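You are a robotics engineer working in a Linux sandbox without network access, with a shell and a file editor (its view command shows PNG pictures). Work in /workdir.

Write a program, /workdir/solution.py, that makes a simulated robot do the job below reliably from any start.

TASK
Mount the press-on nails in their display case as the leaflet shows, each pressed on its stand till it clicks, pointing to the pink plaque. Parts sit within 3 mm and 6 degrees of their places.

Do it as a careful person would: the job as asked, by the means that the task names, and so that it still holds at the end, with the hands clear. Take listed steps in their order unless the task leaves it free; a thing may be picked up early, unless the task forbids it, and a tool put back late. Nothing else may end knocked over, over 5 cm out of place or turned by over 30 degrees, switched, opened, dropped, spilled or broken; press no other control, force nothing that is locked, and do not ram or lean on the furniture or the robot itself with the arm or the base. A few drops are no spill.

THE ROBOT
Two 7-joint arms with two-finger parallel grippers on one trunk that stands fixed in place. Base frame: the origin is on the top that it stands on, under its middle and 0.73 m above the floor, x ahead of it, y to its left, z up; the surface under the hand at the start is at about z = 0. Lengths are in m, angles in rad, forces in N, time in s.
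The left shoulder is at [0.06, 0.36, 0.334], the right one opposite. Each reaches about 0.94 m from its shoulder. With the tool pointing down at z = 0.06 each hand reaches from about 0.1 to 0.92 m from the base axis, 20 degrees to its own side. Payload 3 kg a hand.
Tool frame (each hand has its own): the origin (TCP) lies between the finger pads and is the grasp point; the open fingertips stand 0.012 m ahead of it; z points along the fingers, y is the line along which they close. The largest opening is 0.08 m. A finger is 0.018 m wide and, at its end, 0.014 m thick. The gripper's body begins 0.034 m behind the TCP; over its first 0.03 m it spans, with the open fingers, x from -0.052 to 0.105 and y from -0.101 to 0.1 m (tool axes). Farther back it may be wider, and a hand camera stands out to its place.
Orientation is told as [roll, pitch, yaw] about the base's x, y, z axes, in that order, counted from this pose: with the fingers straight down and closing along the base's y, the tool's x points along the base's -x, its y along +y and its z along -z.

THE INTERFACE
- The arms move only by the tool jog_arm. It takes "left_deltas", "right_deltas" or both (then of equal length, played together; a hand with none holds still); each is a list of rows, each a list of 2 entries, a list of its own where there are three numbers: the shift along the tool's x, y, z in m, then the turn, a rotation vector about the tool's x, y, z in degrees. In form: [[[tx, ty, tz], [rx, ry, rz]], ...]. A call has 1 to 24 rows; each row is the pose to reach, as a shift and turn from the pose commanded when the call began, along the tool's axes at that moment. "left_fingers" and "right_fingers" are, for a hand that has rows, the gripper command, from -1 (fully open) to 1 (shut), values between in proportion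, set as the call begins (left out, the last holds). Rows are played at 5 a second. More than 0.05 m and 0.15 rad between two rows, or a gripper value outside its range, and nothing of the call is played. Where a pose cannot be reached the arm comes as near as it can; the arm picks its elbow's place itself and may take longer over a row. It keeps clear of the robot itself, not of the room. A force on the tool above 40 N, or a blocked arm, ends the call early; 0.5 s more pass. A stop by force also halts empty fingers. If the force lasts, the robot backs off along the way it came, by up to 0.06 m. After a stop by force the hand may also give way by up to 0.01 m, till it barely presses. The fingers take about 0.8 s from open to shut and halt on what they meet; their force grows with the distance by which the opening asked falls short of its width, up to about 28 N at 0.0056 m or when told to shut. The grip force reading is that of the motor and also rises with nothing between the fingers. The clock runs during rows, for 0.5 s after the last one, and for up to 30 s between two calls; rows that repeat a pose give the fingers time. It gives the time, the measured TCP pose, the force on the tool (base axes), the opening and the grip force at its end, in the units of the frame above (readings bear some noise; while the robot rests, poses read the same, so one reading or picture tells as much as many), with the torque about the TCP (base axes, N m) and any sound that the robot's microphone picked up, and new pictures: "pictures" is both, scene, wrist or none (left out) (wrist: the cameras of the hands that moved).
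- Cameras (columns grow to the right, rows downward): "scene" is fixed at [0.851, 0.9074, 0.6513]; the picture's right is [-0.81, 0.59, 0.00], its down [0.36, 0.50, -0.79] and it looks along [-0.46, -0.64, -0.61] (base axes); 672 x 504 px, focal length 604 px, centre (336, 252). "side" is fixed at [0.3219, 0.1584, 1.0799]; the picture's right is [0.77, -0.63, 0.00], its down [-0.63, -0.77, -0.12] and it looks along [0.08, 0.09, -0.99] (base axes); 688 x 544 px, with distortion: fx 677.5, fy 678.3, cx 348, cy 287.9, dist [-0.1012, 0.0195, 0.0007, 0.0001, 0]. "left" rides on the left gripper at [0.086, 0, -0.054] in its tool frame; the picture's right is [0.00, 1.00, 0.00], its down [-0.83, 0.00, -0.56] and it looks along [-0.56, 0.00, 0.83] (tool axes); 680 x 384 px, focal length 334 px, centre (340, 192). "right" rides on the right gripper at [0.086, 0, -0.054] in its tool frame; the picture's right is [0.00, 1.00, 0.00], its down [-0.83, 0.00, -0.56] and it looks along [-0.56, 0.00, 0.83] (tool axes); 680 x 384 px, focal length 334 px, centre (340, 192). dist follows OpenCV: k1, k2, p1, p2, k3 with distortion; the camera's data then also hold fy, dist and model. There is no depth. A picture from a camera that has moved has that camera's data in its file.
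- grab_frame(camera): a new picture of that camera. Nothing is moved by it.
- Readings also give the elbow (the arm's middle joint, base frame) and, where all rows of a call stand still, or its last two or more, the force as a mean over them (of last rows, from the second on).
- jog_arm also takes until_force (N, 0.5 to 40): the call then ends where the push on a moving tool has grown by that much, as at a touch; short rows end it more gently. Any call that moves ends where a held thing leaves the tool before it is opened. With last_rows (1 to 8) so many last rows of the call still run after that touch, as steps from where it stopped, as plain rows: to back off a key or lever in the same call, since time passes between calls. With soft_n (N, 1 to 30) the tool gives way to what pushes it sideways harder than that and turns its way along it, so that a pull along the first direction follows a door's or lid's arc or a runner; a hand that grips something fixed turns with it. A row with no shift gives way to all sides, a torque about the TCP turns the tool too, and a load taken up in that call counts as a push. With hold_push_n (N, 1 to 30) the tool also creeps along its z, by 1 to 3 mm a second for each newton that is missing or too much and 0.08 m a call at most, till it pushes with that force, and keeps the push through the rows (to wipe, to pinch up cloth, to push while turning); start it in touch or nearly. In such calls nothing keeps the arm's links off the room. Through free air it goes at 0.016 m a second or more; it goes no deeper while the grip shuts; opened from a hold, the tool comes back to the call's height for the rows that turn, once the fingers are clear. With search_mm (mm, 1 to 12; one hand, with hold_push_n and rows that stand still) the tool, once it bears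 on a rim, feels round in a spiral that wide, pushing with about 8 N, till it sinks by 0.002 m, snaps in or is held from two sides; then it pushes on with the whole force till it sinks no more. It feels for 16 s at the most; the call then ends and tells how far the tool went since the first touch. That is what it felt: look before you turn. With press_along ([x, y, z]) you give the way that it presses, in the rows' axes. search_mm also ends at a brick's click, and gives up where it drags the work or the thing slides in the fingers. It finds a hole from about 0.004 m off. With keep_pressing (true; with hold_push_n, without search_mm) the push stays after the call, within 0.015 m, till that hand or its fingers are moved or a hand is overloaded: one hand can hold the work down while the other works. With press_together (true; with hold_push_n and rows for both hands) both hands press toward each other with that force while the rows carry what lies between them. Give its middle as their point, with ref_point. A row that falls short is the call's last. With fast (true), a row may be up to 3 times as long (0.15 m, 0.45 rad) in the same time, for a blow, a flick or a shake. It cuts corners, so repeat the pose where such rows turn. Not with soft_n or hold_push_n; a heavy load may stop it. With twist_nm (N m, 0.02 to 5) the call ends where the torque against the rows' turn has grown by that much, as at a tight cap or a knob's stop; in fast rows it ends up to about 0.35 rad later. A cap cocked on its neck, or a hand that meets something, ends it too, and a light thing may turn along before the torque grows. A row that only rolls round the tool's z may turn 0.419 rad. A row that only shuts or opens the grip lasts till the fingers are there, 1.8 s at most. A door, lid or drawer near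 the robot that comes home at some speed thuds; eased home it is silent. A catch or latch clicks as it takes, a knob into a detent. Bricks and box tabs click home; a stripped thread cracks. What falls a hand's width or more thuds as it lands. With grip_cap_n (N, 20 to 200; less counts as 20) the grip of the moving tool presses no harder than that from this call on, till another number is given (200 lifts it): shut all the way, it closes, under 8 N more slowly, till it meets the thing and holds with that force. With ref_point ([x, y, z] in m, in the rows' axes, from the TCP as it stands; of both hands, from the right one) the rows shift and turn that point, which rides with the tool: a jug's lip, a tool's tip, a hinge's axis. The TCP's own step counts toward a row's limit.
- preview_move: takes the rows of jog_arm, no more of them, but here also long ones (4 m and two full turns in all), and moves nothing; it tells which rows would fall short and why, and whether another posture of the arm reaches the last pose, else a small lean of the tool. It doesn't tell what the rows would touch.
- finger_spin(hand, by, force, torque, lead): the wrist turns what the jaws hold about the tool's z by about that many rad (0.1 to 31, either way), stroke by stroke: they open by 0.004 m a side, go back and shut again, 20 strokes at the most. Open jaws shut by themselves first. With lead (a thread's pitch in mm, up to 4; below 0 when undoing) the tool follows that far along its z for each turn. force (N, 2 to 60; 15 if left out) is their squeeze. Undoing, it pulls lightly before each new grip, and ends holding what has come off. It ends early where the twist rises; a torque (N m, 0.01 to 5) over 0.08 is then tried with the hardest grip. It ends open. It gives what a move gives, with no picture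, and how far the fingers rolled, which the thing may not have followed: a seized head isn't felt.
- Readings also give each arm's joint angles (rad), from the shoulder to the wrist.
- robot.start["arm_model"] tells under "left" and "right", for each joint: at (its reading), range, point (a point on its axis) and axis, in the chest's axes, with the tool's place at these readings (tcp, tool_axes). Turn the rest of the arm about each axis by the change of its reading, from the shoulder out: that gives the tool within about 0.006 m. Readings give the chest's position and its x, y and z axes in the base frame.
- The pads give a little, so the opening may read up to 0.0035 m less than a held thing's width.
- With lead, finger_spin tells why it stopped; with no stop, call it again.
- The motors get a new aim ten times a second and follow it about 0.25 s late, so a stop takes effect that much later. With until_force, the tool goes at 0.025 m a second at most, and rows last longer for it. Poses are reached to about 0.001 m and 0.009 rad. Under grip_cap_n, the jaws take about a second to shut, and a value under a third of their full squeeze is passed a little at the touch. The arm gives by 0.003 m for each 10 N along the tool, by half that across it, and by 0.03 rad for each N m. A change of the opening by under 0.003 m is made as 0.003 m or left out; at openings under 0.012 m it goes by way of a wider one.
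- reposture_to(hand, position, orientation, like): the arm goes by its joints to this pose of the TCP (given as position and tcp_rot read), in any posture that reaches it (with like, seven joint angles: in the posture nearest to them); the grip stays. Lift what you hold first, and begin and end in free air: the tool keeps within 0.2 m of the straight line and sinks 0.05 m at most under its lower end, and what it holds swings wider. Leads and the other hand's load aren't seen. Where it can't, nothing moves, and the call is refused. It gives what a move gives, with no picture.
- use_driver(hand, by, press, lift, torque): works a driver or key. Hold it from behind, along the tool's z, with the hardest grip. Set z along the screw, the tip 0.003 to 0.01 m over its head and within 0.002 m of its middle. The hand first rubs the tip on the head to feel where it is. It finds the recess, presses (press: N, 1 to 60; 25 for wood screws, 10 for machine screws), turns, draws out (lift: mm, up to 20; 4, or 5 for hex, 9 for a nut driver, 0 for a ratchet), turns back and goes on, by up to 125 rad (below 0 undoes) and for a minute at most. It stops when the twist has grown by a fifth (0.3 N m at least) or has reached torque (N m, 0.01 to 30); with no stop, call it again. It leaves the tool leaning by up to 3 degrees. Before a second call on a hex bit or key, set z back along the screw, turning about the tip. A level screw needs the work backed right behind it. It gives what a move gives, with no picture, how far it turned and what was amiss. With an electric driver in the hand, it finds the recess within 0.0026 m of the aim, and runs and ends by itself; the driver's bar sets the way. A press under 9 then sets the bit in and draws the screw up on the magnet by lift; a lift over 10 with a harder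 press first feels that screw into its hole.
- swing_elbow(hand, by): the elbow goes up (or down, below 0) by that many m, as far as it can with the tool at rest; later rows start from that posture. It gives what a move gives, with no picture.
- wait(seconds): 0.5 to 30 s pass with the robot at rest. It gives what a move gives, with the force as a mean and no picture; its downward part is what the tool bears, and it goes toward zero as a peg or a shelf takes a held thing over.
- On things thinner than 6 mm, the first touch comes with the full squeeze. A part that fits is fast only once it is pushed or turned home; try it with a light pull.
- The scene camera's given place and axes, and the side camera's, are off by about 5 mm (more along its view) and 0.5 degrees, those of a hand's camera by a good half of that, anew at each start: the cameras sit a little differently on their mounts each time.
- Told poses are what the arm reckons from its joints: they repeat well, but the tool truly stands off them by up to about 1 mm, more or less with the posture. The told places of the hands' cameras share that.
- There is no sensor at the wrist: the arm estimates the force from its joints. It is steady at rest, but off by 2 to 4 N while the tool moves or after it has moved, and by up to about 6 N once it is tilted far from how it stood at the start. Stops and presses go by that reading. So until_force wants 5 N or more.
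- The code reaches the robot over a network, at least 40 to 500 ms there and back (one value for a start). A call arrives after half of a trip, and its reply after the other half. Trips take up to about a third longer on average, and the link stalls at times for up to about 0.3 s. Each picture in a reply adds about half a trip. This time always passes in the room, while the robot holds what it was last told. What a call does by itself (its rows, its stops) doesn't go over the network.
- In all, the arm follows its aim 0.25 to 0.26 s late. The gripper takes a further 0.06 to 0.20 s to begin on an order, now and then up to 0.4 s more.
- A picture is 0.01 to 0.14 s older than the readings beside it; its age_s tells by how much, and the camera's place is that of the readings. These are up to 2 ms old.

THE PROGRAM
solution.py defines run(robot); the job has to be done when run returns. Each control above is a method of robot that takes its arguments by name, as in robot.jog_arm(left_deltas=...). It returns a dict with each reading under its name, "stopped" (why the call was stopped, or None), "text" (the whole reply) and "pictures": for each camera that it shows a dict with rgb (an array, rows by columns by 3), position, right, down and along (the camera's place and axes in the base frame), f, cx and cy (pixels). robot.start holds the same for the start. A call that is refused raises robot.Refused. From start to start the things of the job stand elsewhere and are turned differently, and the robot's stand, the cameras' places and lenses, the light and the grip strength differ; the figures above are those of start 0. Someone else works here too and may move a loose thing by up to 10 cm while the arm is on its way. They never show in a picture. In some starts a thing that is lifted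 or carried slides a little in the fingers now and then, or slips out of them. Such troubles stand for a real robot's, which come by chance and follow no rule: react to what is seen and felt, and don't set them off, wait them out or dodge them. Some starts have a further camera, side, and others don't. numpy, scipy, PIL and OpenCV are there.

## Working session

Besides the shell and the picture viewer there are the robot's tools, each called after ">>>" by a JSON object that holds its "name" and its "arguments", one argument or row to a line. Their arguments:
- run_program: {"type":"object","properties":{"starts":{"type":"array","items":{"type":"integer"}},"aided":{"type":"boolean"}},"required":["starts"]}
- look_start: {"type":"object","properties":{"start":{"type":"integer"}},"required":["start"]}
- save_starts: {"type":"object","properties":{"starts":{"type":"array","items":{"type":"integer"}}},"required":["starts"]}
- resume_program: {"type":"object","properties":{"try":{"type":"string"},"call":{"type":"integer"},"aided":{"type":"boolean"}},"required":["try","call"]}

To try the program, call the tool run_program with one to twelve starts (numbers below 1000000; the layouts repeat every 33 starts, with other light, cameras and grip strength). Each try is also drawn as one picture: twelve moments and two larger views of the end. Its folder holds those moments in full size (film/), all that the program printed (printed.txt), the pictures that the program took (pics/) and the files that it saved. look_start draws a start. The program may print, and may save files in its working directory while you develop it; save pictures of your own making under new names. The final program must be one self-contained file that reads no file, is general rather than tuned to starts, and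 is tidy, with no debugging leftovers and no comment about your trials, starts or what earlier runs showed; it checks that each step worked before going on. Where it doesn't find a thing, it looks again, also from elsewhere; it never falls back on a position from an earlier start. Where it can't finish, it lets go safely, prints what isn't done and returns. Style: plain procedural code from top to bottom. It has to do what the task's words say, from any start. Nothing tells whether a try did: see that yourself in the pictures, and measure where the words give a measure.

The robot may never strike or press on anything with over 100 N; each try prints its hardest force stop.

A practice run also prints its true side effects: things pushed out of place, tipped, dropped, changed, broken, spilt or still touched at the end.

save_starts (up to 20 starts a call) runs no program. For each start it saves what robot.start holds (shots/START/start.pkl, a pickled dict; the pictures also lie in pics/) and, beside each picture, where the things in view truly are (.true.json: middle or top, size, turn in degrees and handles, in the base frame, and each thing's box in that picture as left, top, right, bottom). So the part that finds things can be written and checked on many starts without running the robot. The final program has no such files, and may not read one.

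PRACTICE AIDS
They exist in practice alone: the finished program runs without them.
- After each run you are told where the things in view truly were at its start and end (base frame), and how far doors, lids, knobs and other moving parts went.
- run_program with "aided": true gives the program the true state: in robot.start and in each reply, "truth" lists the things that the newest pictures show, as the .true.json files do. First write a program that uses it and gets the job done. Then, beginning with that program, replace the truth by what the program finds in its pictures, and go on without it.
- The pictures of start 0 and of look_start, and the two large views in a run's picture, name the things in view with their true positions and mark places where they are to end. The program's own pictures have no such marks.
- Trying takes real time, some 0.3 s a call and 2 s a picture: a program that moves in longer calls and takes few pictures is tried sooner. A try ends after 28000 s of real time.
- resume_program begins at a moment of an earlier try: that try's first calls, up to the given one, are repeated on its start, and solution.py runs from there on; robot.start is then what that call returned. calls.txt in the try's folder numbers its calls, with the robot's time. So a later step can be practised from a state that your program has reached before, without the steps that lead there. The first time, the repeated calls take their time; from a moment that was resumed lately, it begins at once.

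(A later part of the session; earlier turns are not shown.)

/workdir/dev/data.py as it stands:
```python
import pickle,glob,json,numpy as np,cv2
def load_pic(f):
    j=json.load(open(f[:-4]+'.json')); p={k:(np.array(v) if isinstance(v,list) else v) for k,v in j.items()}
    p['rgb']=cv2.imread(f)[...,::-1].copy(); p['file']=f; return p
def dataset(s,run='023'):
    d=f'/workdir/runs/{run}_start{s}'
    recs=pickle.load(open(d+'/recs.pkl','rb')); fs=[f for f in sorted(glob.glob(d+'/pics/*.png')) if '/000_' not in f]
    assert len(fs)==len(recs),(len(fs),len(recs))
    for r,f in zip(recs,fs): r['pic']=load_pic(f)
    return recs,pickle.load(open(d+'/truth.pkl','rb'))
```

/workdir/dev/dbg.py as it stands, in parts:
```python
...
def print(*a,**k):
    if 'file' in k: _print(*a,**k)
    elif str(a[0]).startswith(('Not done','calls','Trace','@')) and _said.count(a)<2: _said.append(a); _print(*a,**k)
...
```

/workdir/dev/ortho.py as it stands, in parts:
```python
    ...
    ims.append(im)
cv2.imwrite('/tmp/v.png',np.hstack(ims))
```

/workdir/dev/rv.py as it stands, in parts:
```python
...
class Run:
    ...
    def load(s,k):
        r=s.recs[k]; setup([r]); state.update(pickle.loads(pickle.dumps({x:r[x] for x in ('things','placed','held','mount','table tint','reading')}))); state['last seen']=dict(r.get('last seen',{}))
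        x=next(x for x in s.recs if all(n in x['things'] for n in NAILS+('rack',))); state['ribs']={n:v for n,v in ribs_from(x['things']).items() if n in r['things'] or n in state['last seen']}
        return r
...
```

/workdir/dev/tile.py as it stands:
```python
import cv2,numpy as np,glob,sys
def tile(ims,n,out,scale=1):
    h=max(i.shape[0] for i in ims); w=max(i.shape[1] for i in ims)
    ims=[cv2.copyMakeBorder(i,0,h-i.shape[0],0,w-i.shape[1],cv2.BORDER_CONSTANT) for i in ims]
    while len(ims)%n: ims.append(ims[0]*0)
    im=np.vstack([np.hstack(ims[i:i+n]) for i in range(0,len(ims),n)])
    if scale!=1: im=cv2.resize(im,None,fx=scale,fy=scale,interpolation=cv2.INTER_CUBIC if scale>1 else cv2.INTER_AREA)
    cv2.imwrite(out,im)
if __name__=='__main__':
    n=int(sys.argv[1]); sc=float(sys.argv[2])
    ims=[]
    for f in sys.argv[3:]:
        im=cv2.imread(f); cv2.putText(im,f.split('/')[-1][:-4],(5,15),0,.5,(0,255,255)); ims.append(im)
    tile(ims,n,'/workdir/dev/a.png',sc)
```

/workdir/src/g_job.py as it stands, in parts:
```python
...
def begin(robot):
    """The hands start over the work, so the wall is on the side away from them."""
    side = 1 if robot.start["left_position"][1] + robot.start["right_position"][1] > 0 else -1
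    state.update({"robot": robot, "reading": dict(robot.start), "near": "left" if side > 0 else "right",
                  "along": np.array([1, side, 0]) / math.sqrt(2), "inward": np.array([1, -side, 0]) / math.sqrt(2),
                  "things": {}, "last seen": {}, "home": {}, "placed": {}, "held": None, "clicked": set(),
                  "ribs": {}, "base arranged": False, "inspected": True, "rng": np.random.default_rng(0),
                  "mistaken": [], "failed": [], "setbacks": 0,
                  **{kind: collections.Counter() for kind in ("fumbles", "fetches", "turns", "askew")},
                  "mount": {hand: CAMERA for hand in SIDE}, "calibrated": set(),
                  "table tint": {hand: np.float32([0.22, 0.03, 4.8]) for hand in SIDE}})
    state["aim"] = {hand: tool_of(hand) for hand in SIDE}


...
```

```bash
cd /workdir/runs/065_start704 && ls pics/*.png | sed 's/pics\///' | sort -n | awk -F_ '$1>380' | tr '\n' ' ' | cut -c1-2500; grep -n "finger\|stopp" calls.txt | head -3; sed -n 400,405p calls.txt
```

```text
383_right.png 386_right.png 389_right.png 391_right.png 403_right.png 405_right.png 407_right.png 409_right.png 412_right.png 414_right.png 430_right.png 432_right.png 434_right.png 436_right.png 438_right.png 440_right.png 443_right.png 448_right.png 450_right.png 460_right.png 480_right.png 482_right.png 484_right.png 486_right.png 493_left.png 495_left.png 500_right.png 502_right.png 504_right.png 506_right.png 509_right.png 511_right.png 526_right.png 528_right.png 530_right.png 532_right.png 538_left.png 540_left.png 547_right.png 549_right.png 551_right.png 553_right.png 559_left.png 561_left.png 567_right.png 570_right.png 572_right.png 574_right.png 577_right.png 579_right.png 584_right.png 586_right.png 588_right.png 590_right.png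 596_left.png 598_left.png 605_right.png 607_right.png 609_right.png 611_right.png 617_left.png 619_left.png 625_right.png 627_right.png 629_right.png 631_right.png 638_left.png 648_right.png 650_right.png 652_right.png 654_right.png 656_right.png 658_right.png 665_left.png 667_left.png 674_left.png 676_left.png 685_left.png 688_left.png 700_left.png 704_right.png 707_right.png 709_right.png 711_right.png 713_right.png 715_right.png 717_right.png 719_right.png 721_right.png 723_right.png 725_right.png 727_right.png 729_right.png 731_right.png 733_right.png 735_right.png 737_right.png 739_right.png 741_right.png 744_right.png 746_right.png 748_right.png 750_right.png 752_right.png 754_right.png 756_right.png 758_right.png 760_right.png 762_right.png 764_right.png 766_right.png 768_right.png 770_right.png 772_right.png 774_right.png 776_right.png 778_right.png 780_right.png 782_right.png 784_right.png 787_right.png 789_right.png 791_right.png 793_right.png 795_right.png 797_right.png 799_right.png 801_right.png 803_right.png 805_right.png 807_right.png 809_right.png 811_right.png 813_right.png 815_right.png 817_right.png 819_right.png 821_right.png 823_right.png 825_right.png 827_right.png 829_right.png 831_right.png 833_right.png 835_right.png 837_right.png 840_right.png 842_right.png 844_right.png 846_right.png 848_right.png 850_right.png 852_right.png 854_right.png 856_right.png 858_right.png 860_right.png 862_right.png 864_right.png 866_right.png 868_right.png 870_right.png 872_right.png 874_right.png 876_right.png 878_right.png 880_right.png 882_right.png 884_right.png 886_right.png 888_right.png 890_right.png 892_right.png 895_right.png 897_right.png 899_right.png 901_right.png 903_right.png 905_right.png 907_right.pn
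400 697.6 s reposture_to
401 698.6 s jog_arm
402 698.6 s grab_frame
403 702.4 s jog_arm
404 702.5 s grab_frame
405 704.7 s jog_arm
```

```bash
cd /workdir && cat > dev/crop.py <<'E'
# crop.py run x y z half  pics... : crops round a point in the saved pictures
import sys, json, cv2, numpy as np, glob, os
run=sys.argv[1]; p=np.array(list(map(float,sys.argv[2:5]))); half=float(sys.argv[5]); ims=[]
S=int(os.environ.get('S',320))
for k in sys.argv[6:]:
    f=[f for f in glob.glob('/workdir/runs/%s/pics/%03d_*.png'%(run,int(k)))][0]
    j=json.load(open(f[:-4]+'.json')); im=cv2.imread(f)
    d=p-np.array(j['position']); z=d@j['along']; u=j['cx']+j['f']*(d@j['right'])/z; v=j['cy']+j['f']*(d@j['down'])/z
    r=j['f']*half/z; s=S/(2*r)
    c=cv2.warpAffine(im,np.array([[s,0,S/2-s*u],[0,s,S/2-s*v]]),(S,S),flags=cv2.INTER_CUBIC)
    cv2.putText(c,k,(4,14),0,0.5,(0,255,255),1); ims.append(c)
n=int(os.environ.get('C',4)); ims+=[0*ims[0]]*(-len(ims)%n)
cv2.imwrite('/tmp/v.png',np.vstack([np.hstack(ims[i:i+n]) for i in range(0,len(ims),n)]))
E
python3 dev/crop.py 065_start704 0.445 -0.44 0.015 0.09 383 391 403 412 430 443 480 493 509 538 559 577 596 617 704 711
```

```text
(no output)
```

View /tmp/v.png

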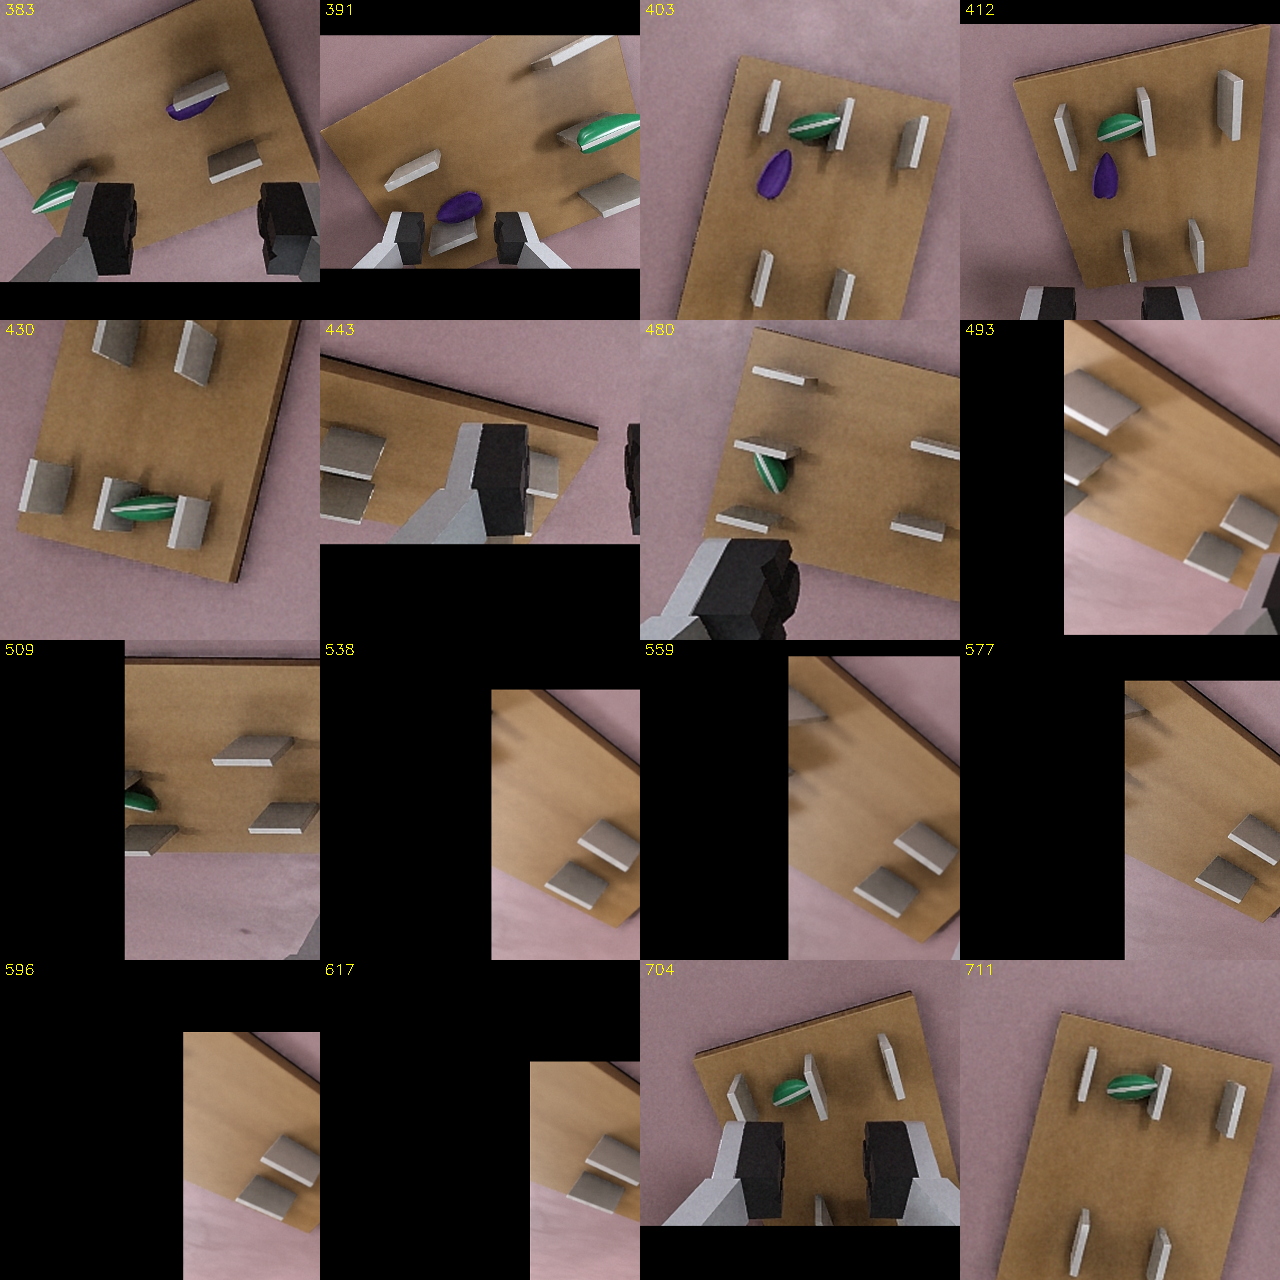

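```bash
cd /workdir && python3 - <<'E'
import json,glob,numpy as np
p=np.array([0.25,-0.165,0.04])
out=[]
for f in sorted(glob.glob('runs/065_start711/pics/*.json'),key=lambda f:int(f.split('/')[-1].split('_')[0])):
    k=int(f.split('/')[-1].split('_')[0]); j=json.load(open(f))
    d=p-np.array(j['position']); z=d@j['along']
    if k>380 and z>0 and z<0.3 and abs(d@j['right'])/z<0.6 and abs(d@j['down'])/z<0.5: out.append('%d%s:%.2f'%(k,f.split('_')[-1][0],z))
print(' '.join(out))
E
cat dev/off.py | head -60; cat runs/065_start711/pics/006_*.json
```

```text
381r:0.25 402r:0.25 404r:0.25 428r:0.26 432r:0.25 434r:0.25 462l:0.19 472l:0.19 505l:0.18 508l:0.13 514l:0.18 517l:0.19 528l:0.19 545r:0.20 547r:0.14 553r:0.20 558l:0.19 569l:0.19 604l:0.18 606l:0.13 618l:0.18 623r:0.21 625r:0.22 627r:0.26 629r:0.26 631r:0.25 633r:0.25 635r:0.21 637r:0.22 644l:0.17 650r:0.19 659r:0.26 661r:0.26 663r:0.25 665r:0.25 667r:0.21 669r:0.20 671r:0.22 675r:0.16 684r:0.26 686r:0.26 688r:0.25 690r:0.25 696l:0.18 707r:0.26 711r:0.25 713r:0.25 715r:0.21 717r:0.20 719r:0.22 759r:0.25 761r:0.25 763r:0.21 765r:0.22 781l:0.19 783l:0.13 791l:0.18 796r:0.21 798r:0.22 800r:0.26 802r:0.26 804r:0.25 806r:0.25 808r:0.21 810r:0.20 812r:0.22 816r:0.16 818r:0.09 825r:0.26 827r:0.26 829r:0.25 831r:0.25 833r:0.21 835r:0.20 841l:0.14 853r:0.26 855r:0.26 858r:0.25 860r:0.25 862r:0.21 864r:0.20 866r:0.22 869r:0.15 880r:0.26 882r:0.26 884r:0.26 886r:0.25 888r:0.25 890r:0.21 892r:0.25 894r:0.25 896r:0.21 898r:0.20 905l:0.18 917r:0.25 919r:0.25 921r:0.21 923r:0.22 926r:0.15 928r:0.08 937r:0.25 939r:0.25 941r:0.21 944r:0.22 947r:0.14 956r:0.26 958r:0.26 960r:0.25 962r:0.25 964r:0.21 966r:0.20 972l:0.13 1006r:0.25 1008r:0.25 1010r:0.21 1012r:0.22 1026l:0.21 1028l:0.15 1037l:0.20 1041r:0.21 1043r:0.22 1045r:0.26 1047r:0.26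 1049r:0.26 1051r:0.26 1053r:0.25 1055r:0.25 1057r:0.21 1059r:0.22 1062r:0.15 1071r:0.26 1073r:0.26 1075r:0.25 1077r:0.25 1079r:0.21 1081r:0.22 1084r:0.14 1087r:0.07 1094r:0.26 1096r:0.26 1098r:0.25 1100r:0.25 1102r:0.21 1104r:0.22 1110l:0.14 1122r:0.26 1124r:0.25 1126r:0.25 1128r:0.21 1130r:0.22 1144r:0.26 1146r:0.26 1148r:0.25 1150r:0.25 1152r:0.21 1154r:0.22 1157r:0.20 1166r:0.26 1168r:0.26 1170r:0.25 1172r:0.25 1174r:0.21 1176r:0.22 1190r:0.26 1192r:0.25 1194r:0.25 1197r:0.21 1199r:0.22 1238r:0.25 1240r:0.25 1242r:0.21 1244r:0.22 1260l:0.19 1262l:0.13 1268l:0.18 1273r:0.21 1275r:0.22 1277r:0.26 1279r:0.26 1281r:0.25 1283r:0.25 1285r:0.18 1287r:0.18 1289r:0.26 1291r:0.26 1293r:0.25 1295r:0.25 1297r:0.21 1299r:0.22 1305l:0.17 1307l:0.12 1326r:0.26 1330r:0.25 1332r:0.25 1356r:0.25 1358r:0.25 1360r:0.21 1362r:0.22 1366r:0.29 1368r:0.26 1377r:0.26 1381r:0.25 1383r:0.25 1408r:0.25 1410r:0.25 1424l:0.16 1426l:0.11 1432l:0.16 1435l:0.15 1438l:0.15 1440l:0.10 1446l:0.14 1450r:0.26 1452r:0.26 1454r:0.25 1456r:0.25
# offline harness: program pieces + dataset views
import sys,glob,pickle,re,ast,time; sys.path.insert(0,'/workdir/dev')
for f in sorted(glob.glob('/workdir/src/*.py')): exec(compile(open(f).read(),f,'exec'))
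def log(*a,**k): pass
from data import *
from tile import tile
np.set_printoptions(suppress=True,linewidth=200,precision=2)
TRUE={'nail display base':'base','clear cover':'cover','leaflet':'leaflet','nail drying block':'rack'}
def true_things(T):
    out={}; k=0
    for t in T:
        n=TRUE.get(t['name']) or (t['name'].split()[0] if 'tip' in t['name'] else None)
        if t['name']=='nail stand': n='stand %d'%k; k+=1
        if n: out[n]=at(*t['centre'][:2],t['centre'][2] if n in NAILS else t['foot_top_z'][0],math.radians(t['yaw']))
    return out
REST={True:[-1.3,-.1,0,2.3,0,.95,-.8],False:[.15,-.95,0,2.85,0,1.25,-.6]}
def setup(recs):
    near=recs[0]['near']; side=SIDE[near]
    state.update(near=near,along=np.array([1,side,0])/2**.5,inward=np.array([1,-side,0])/2**.5,mount={h:CAMERA for h in SIDE},things={},placed={},held=None,failed=[],home={}); state.update({'last seen':{},'askew':collections.Counter(),'fetches':collections.Counter(),'setbacks':0,'mistaken':[],'fumbles':collections.Counter(),'turns':collections.Counter(),'ribs':{},'clicked':set(),'base arranged':False,'rng':np.random.default_rng(0)})
    state['table tint']={h:np.float32([.22,.03,4.8]) for h in SIDE}
def view_of(r):
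    h=r['hand']; tool=pose_from(*r['pose']) if isinstance(r['pose'],tuple) else r['pose']
    state['reading']={h+'_position':tool[:3,3],h+'_tcp_rot':Rotation.from_matrix((tool@DOWNWARD)[:3,:3]).as_euler('xyz'),h+'_width':r['width'],OTHER[h]+'_joint angles':REST[OTHER[h]==state['near']]}
    v=make_view(r['pic'],h); v['tag']=r['tag']; v['hand']=h; return v
COL=dict(table=(200,170,255),white=(255,255,255),dark=(40,40,40),plaque=(255,0,255),cover=(150,150,100),gold=(0,200,255),wood=(20,70,140),red=(0,0,255),blue=(255,0,0),green=(0,160,0),purple=(160,0,130))
def tint_pic(v): return (sum(v['tints'][k][...,None]*np.float32(c) for k,c in COL.items())*(.5+.5*v['open'][...,None])).astype('uint8')
def draw(v,items,box=None,z=1,gam=.7):
    im=(255*(v['rgb'][...,::-1]/255)**gam).astype('uint8')
    if box is None: box=(0,0,680,384)
    x0,y0,w,h=[int(b) for b in box]; im=cv2.copyMakeBorder(im,200,200,200,200,0)[y0+200:y0+200+h,x0+200:x0+200+w]
    im=cv2.resize(im,None,fx=z,fy=z,interpolation=cv2.INTER_CUBIC)
    for shape,pose,*c in items:
        own,_,_=outline(v,shape,pose)
        for p in project(v,placed(pose,own)): cv2.circle(im,tuple(np.int32(((p-(x0,y0)+.5)*z-.5)*16)),int(8*z**.5),c[0] if c else (0,255,0),-1,cv2.LINE_AA,4)
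    return im
def around(v,pose,w,h=None):
    h=h or w; c=project(v,pose[:3,3]).clip((-100+w/2,-100+h/2),(780-w/2,484-h/2)); return (c[0]-w/2,c[1]-h/2,w,h)
def prepared(s,keep=lambda r:True,run='023'):
    recs,T=dataset(s,run); setup(recs)
    for h in SIDE:
        rs=[r for r in recs if r['hand']==h]
        use=[r for r in rs if r['width']>.07][:2]+[r for r in rs if r['tag'].startswith('hover') and r['width']<.05][-3:]
        if use: calibrate(h,[view_of(r) for r in use])
    return [view_of(r) for r in recs if keep(r)],true_things(T)
def slim(v,*t): return dict(v,tints={k:v['tints'][k] for k in t})
def report(groups):
    E=[]
    for G in groups:
        d=G['pose'][:3,3]-G['true'][:3,3]; tool=G['views'][0]['tool']; f=-tool[:2,1]; y=tool[:2,1]/np.linalg.norm(tool[:2,1]); x=np.array([-y[1],y[0]])
        E.append([1000*d[:2]@x,1000*d[:2]@y,1000*d[2],math.degrees(wrap(yaw_of(G['pose'])-yaw_of(G['true']))),G['ag']])
    E=np.array(E); print('toward camera, lateral, z, yaw, ag: mean',E.mean(0),'sd',E.std(0),'max',np.abs(E).max(0),'min ag %.2f'%E[:,4].min()); return E

def ribs_from(th): return {n:min(RIBS,key=lambda rib:apart(th['rack']@rib,th[n])) for n in NAILS}cat: 'runs/065_start711/pics/006_*.json': No such file or directory
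```

```bash
cd /workdir && python3 dev/crop.py 065_start711 0.25 -0.165 0.04 0.05 569 604 606 618 623 625 635 644 650 667 675 696 715 783 791 796
```

```text
(no output)
```

View /tmp/v.png

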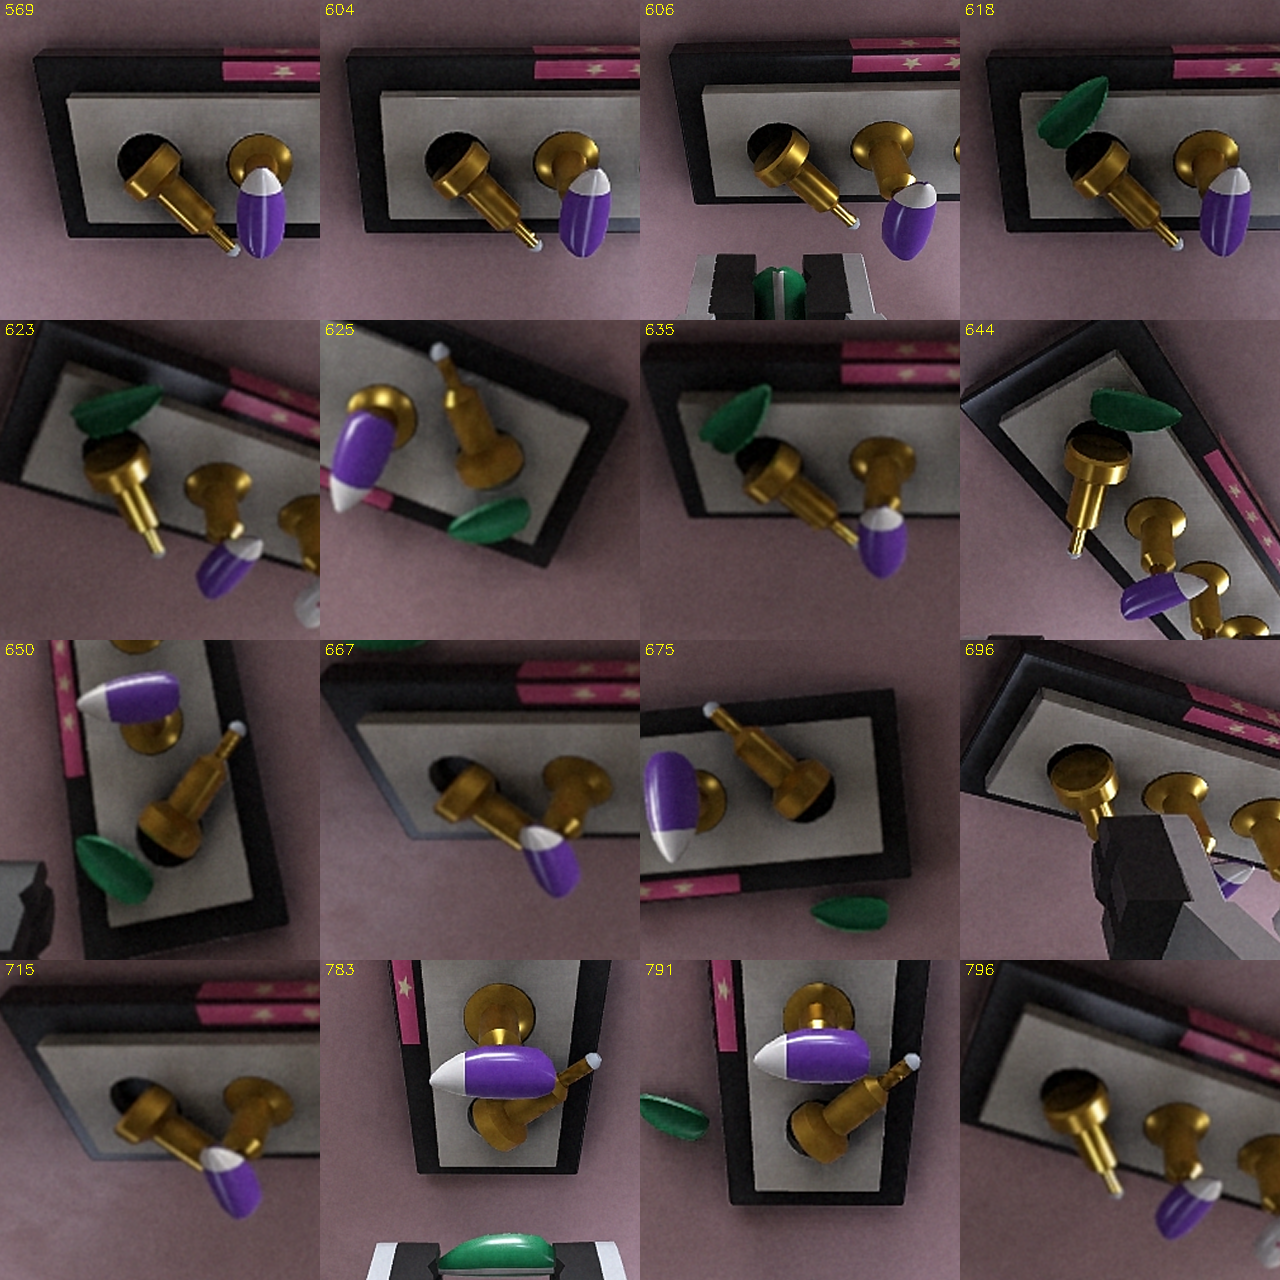

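```bash
cd /workdir && python3 - <<'E'
import json,glob,numpy as np
p=np.array([0.25,-0.165,0.04])
out=[]
for f in sorted(glob.glob('runs/065_start711/pics/*.json'),key=lambda f:int(f.split('/')[-1].split('_')[0])):
    k=int(f.split('/')[-1].split('_')[0]); j=json.load(open(f))
    d=p-np.array(j['position']); z=d@j['along']
    if 150<k<470 and z>0 and z<0.3 and abs(d@j['right'])/z<1 and abs(d@j['down'])/z<0.57: out.append('%d%s:%.2f'%(k,f.split('_')[-1][0],z))
print(' '.join(out))
E
python3 dev/crop.py 065_start711 0.255 -0.18 0.04 0.06 381 404 434 462 472 505 508 514 517 528 545 547 553 558 569 604; cat runs/065_start711/pics/514_*.json
```

```text
157l:0.20 173l:0.18 175l:0.13 182l:0.18 227r:0.18 230r:0.13 236r:0.19 274r:0.26 276r:0.26 278r:0.25 280r:0.25 324r:0.26 327r:0.26 329r:0.25 331r:0.25 337l:0.21 359l:0.19 372l:0.19 376r:0.21 379r:0.25 381r:0.25 387l:0.18 402r:0.25 404r:0.25 428r:0.26 430r:0.26 432r:0.25 434r:0.25 441l:0.18 462l:0.19
{"position": [0.3513, -0.1954, 0.204], "right": [0.4025, -0.9154, -0.004], "down": [-0.7619, -0.3374, 0.5529], "along": [-0.5074, -0.2196, -0.8333], "f": 333.5, "cx": 340.0, "cy": 192.0, "age_s": 0.035}
```

View /tmp/v.png

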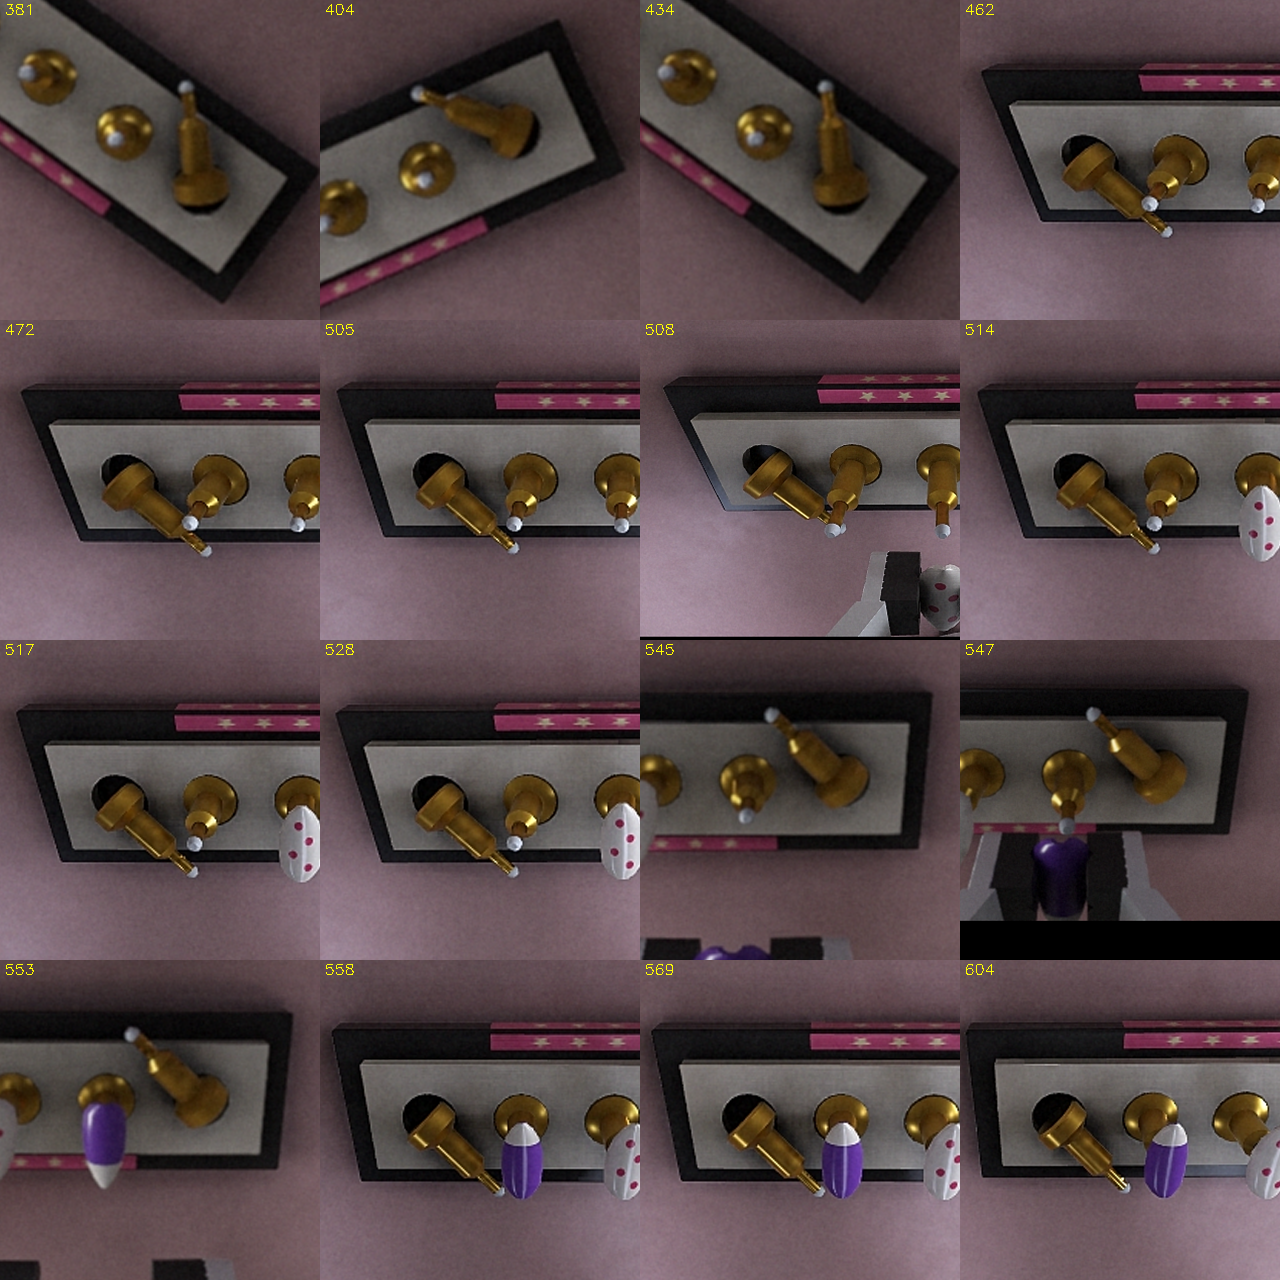

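```bash
cd /workdir && python3 dev/crop.py 065_start711 0.255 -0.18 0.04 0.07 157 173 175 182 227 230 236 274 278 324 337 359; sed -n 205,300p runs/065_start711/calls.txt | awk '{printf "%s:%s:%s ",$1,$2,substr($4,1,4)}'; ls runs/065_start711/pics/*.png | sed 's/.*pics\///' | sort -n | awk -F_ '$1>180 && $1<340' | tr '\n' ' ' | sed 's/.png//g'
```

```text
205:361.3:grab 206:362.9:jog_ 207:363.1:grab 208:364.8:jog_ 209:366.6:repo 210:366.7:grab 211:368.6:jog_ 212:368.7:grab 213:370.1:jog_ 214:370.3:grab 215:372.2:jog_ 216:374.6:repo 217:376.0:jog_ 218:376.2:grab 219:380.1:jog_ 220:380.2:grab 221:382.3:jog_ 222:383.6:jog_ 223:385.3:jog_ 224:386.9:jog_ 225:388.2:repo 226:390.3:repo 227:392.8:jog_ 228:397.5:jog_ 229:400.6:jog_ 230:401.8:jog_ 231:403.7:jog_ 232:405.4:jog_ 233:406.5:jog_ 234:408.2:jog_ 235:410.4:repo 236:410.6:grab 237:412.1:repo 238:412.3:grab 239:414.7:repo 240:414.9:grab 241:416.7:repo 242:416.8:grab 243:420.9:repo 244:423.1:repo 245:427.4:repo 246:428.5:repo 247:429.9:jog_ 248:430.1:grab 249:434.0:jog_ 250:434.1:grab 251:436.4:jog_ 252:437.7:jog_ 253:439.4:jog_ 254:441.0:jog_ 255:442.1:jog_ 256:444.1:repo 257:449.0:repo 258:449.2:grab 259:453.3:jog_ 260:453.4:grab 261:455.7:jog_ 262:457.9:jog_ 263:459.4:jog_ 264:460.4:repo 265:460.6:grab 266:464.6:jog_ 267:464.8:grab 268:467.0:jog_ 269:469.0:jog_ 270:470.5:jog_ 271:472.7:repo 272:475.2:repo 273:477.7:jog_ 274:482.4:jog_ 275:486.3:jog_ 276:487.6:jog_ 277:489.4:jog_ 278:491.1:jog_ 279:492.1:jog_ 280:494.7:repo 281:497.6:repo 282:501.7:repo 283:501.8:grab 284:503.4:repo 285:503.6:grab 286:506.6:repo 287:506.8:grab 288:509.3:repo 289:509.5:grab 290:513.1:repo 291:515.3:repo 292:517.6:repo 293:519.1:repo 294:520.4:jog_ 295:520.5:grab 296:524.4:jog_ 297:524.6:grab 298:526.8:jog_ 299:528.2:jog_ 300:529.9:jog_ 182_left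 186_right 189_right 191_right 194_right 196_right 198_right 201_right 204_right 206_right 211_right 213_right 227_right 230_right 236_right 238_right 240_right 242_right 246_right 248_right 250_right 254_right 256_right 274_right 276_right 278_right 280_right 287_left 289_left 297_left 300_left 305_left 307_left 324_right 327_right 329_right 331_right 337_left 339_left 
```

View /tmp/v.png

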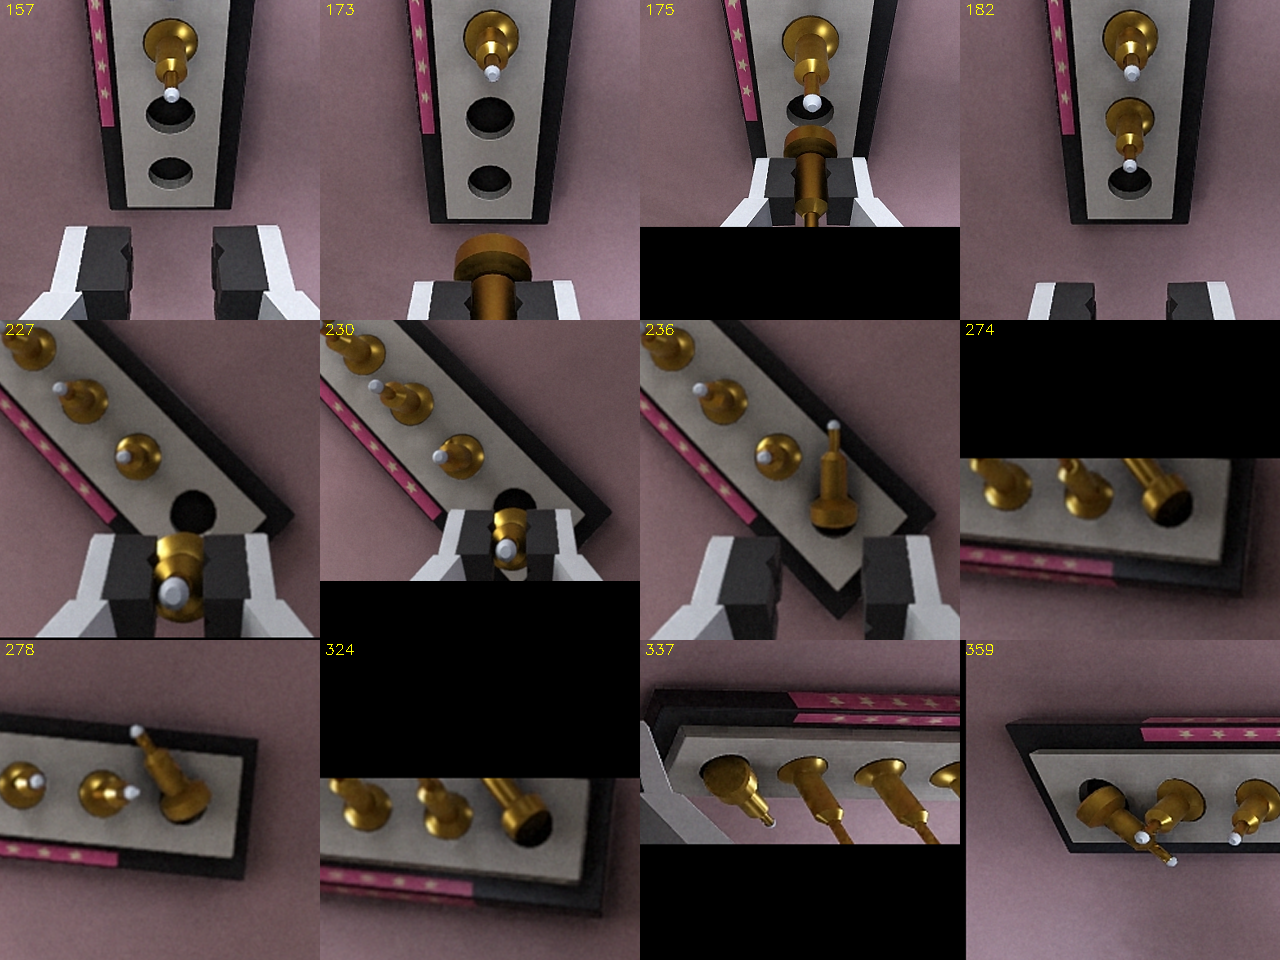

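```bash
cd /workdir && python3 - <<'E'
import cv2,numpy as np,glob,json
ims=[]
for k in (206,211,213,227,230,236):
    f=glob.glob('runs/065_start711/pics/%03d_*.png'%k)[0]; im=cv2.imread(f); cv2.putText(im,str(k),(4,14),0,0.5,(0,255,255),1); ims.append(im); print(k,json.load(open(f[:-4]+'.json')))
cv2.imwrite('/tmp/v.png',np.vstack([np.hstack(ims[i:i+2]) for i in range(0,6,2)]))
E
sed -n 175,206p runs/065_start711/calls.txt | awk '{printf "%s:%s:%s ",$1,$2,substr($4,1,4)}'
```

```text
206 {'position': [0.1415, -0.0746, 0.4405], 'right': [-1.0, 0.0003, -0.0008], 'down': [0.0003, 1.0, 0.0038], 'along': [0.0008, 0.0038, -1.0], 'f': 333.5, 'cx': 340.0, 'cy': 192.0, 'age_s': 0.023}
211 {'position': [0.1977, -0.3913, 0.213], 'right': [0.5003, 0.8659, -0.0009], 'down': [0.8552, -0.4944, -0.1551], 'along': [-0.1348, 0.0768, -0.9879], 'f': 333.5, 'cx': 340.0, 'cy': 192.0, 'age_s': 0.026}
213 {'position': [0.1977, -0.389, 0.1578], 'right': [0.5002, 0.8659, -0.0008], 'down': [0.8554, -0.4942, -0.1549], 'along': [-0.1345, 0.0767, -0.9879], 'f': 333.5, 'cx': 340.0, 'cy': 192.0, 'age_s': 0.044}
227 {'position': [0.2328, -0.1814, 0.2282], 'right': [-0.9342, 0.3567, -0.0092], 'down': [0.3539, 0.9232, -0.1503], 'along': [-0.0452, -0.1437, -0.9886], 'f': 333.5, 'cx': 340.0, 'cy': 192.0, 'age_s': 0.017}
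230 {'position': [0.2318, -0.1817, 0.1709], 'right': [-0.9341, 0.3571, -0.0086], 'down': [0.3542, 0.9229, -0.1513], 'along': [-0.0462, -0.1443, -0.9884], 'f': 333.5, 'cx': 340.0, 'cy': 192.0, 'age_s': 0.029}
236 {'position': [0.2323, -0.1813, 0.2363], 'right': [-0.9309, 0.3653, -0.0086], 'down': [0.3623, 0.9196, -0.1514], 'along': [-0.0474, -0.1441, -0.9884], 'f': 333.5, 'cx': 340.0, 'cy': 192.0, 'age_s': 0.038}
175:313.5:grab 176:315.2:jog_ 177:318.8:repo 178:320.2:repo 179:321.9:jog_ 180:322.0:grab 181:325.3:jog_ 182:325.4:grab 183:328.1:jog_ 184:329.6:jog_ 185:331.0:jog_ 186:332.7:jog_ 187:333.7:jog_ 188:335.1:repo 189:337.1:repo 190:338.5:repo 191:339.8:repo 192:341.8:repo 193:342.0:grab 194:345.7:jog_ 195:345.9:grab 196:348.0:jog_ 197:350.6:jog_ 198:352.0:jog_ 199:353.9:jog_ 200:355.6:jog_ 201:355.7:grab 202:359.5:repo 203:359.7:grab 204:361.1:jog_ 205:361.3:grab 206:362.9:jog_ 
```

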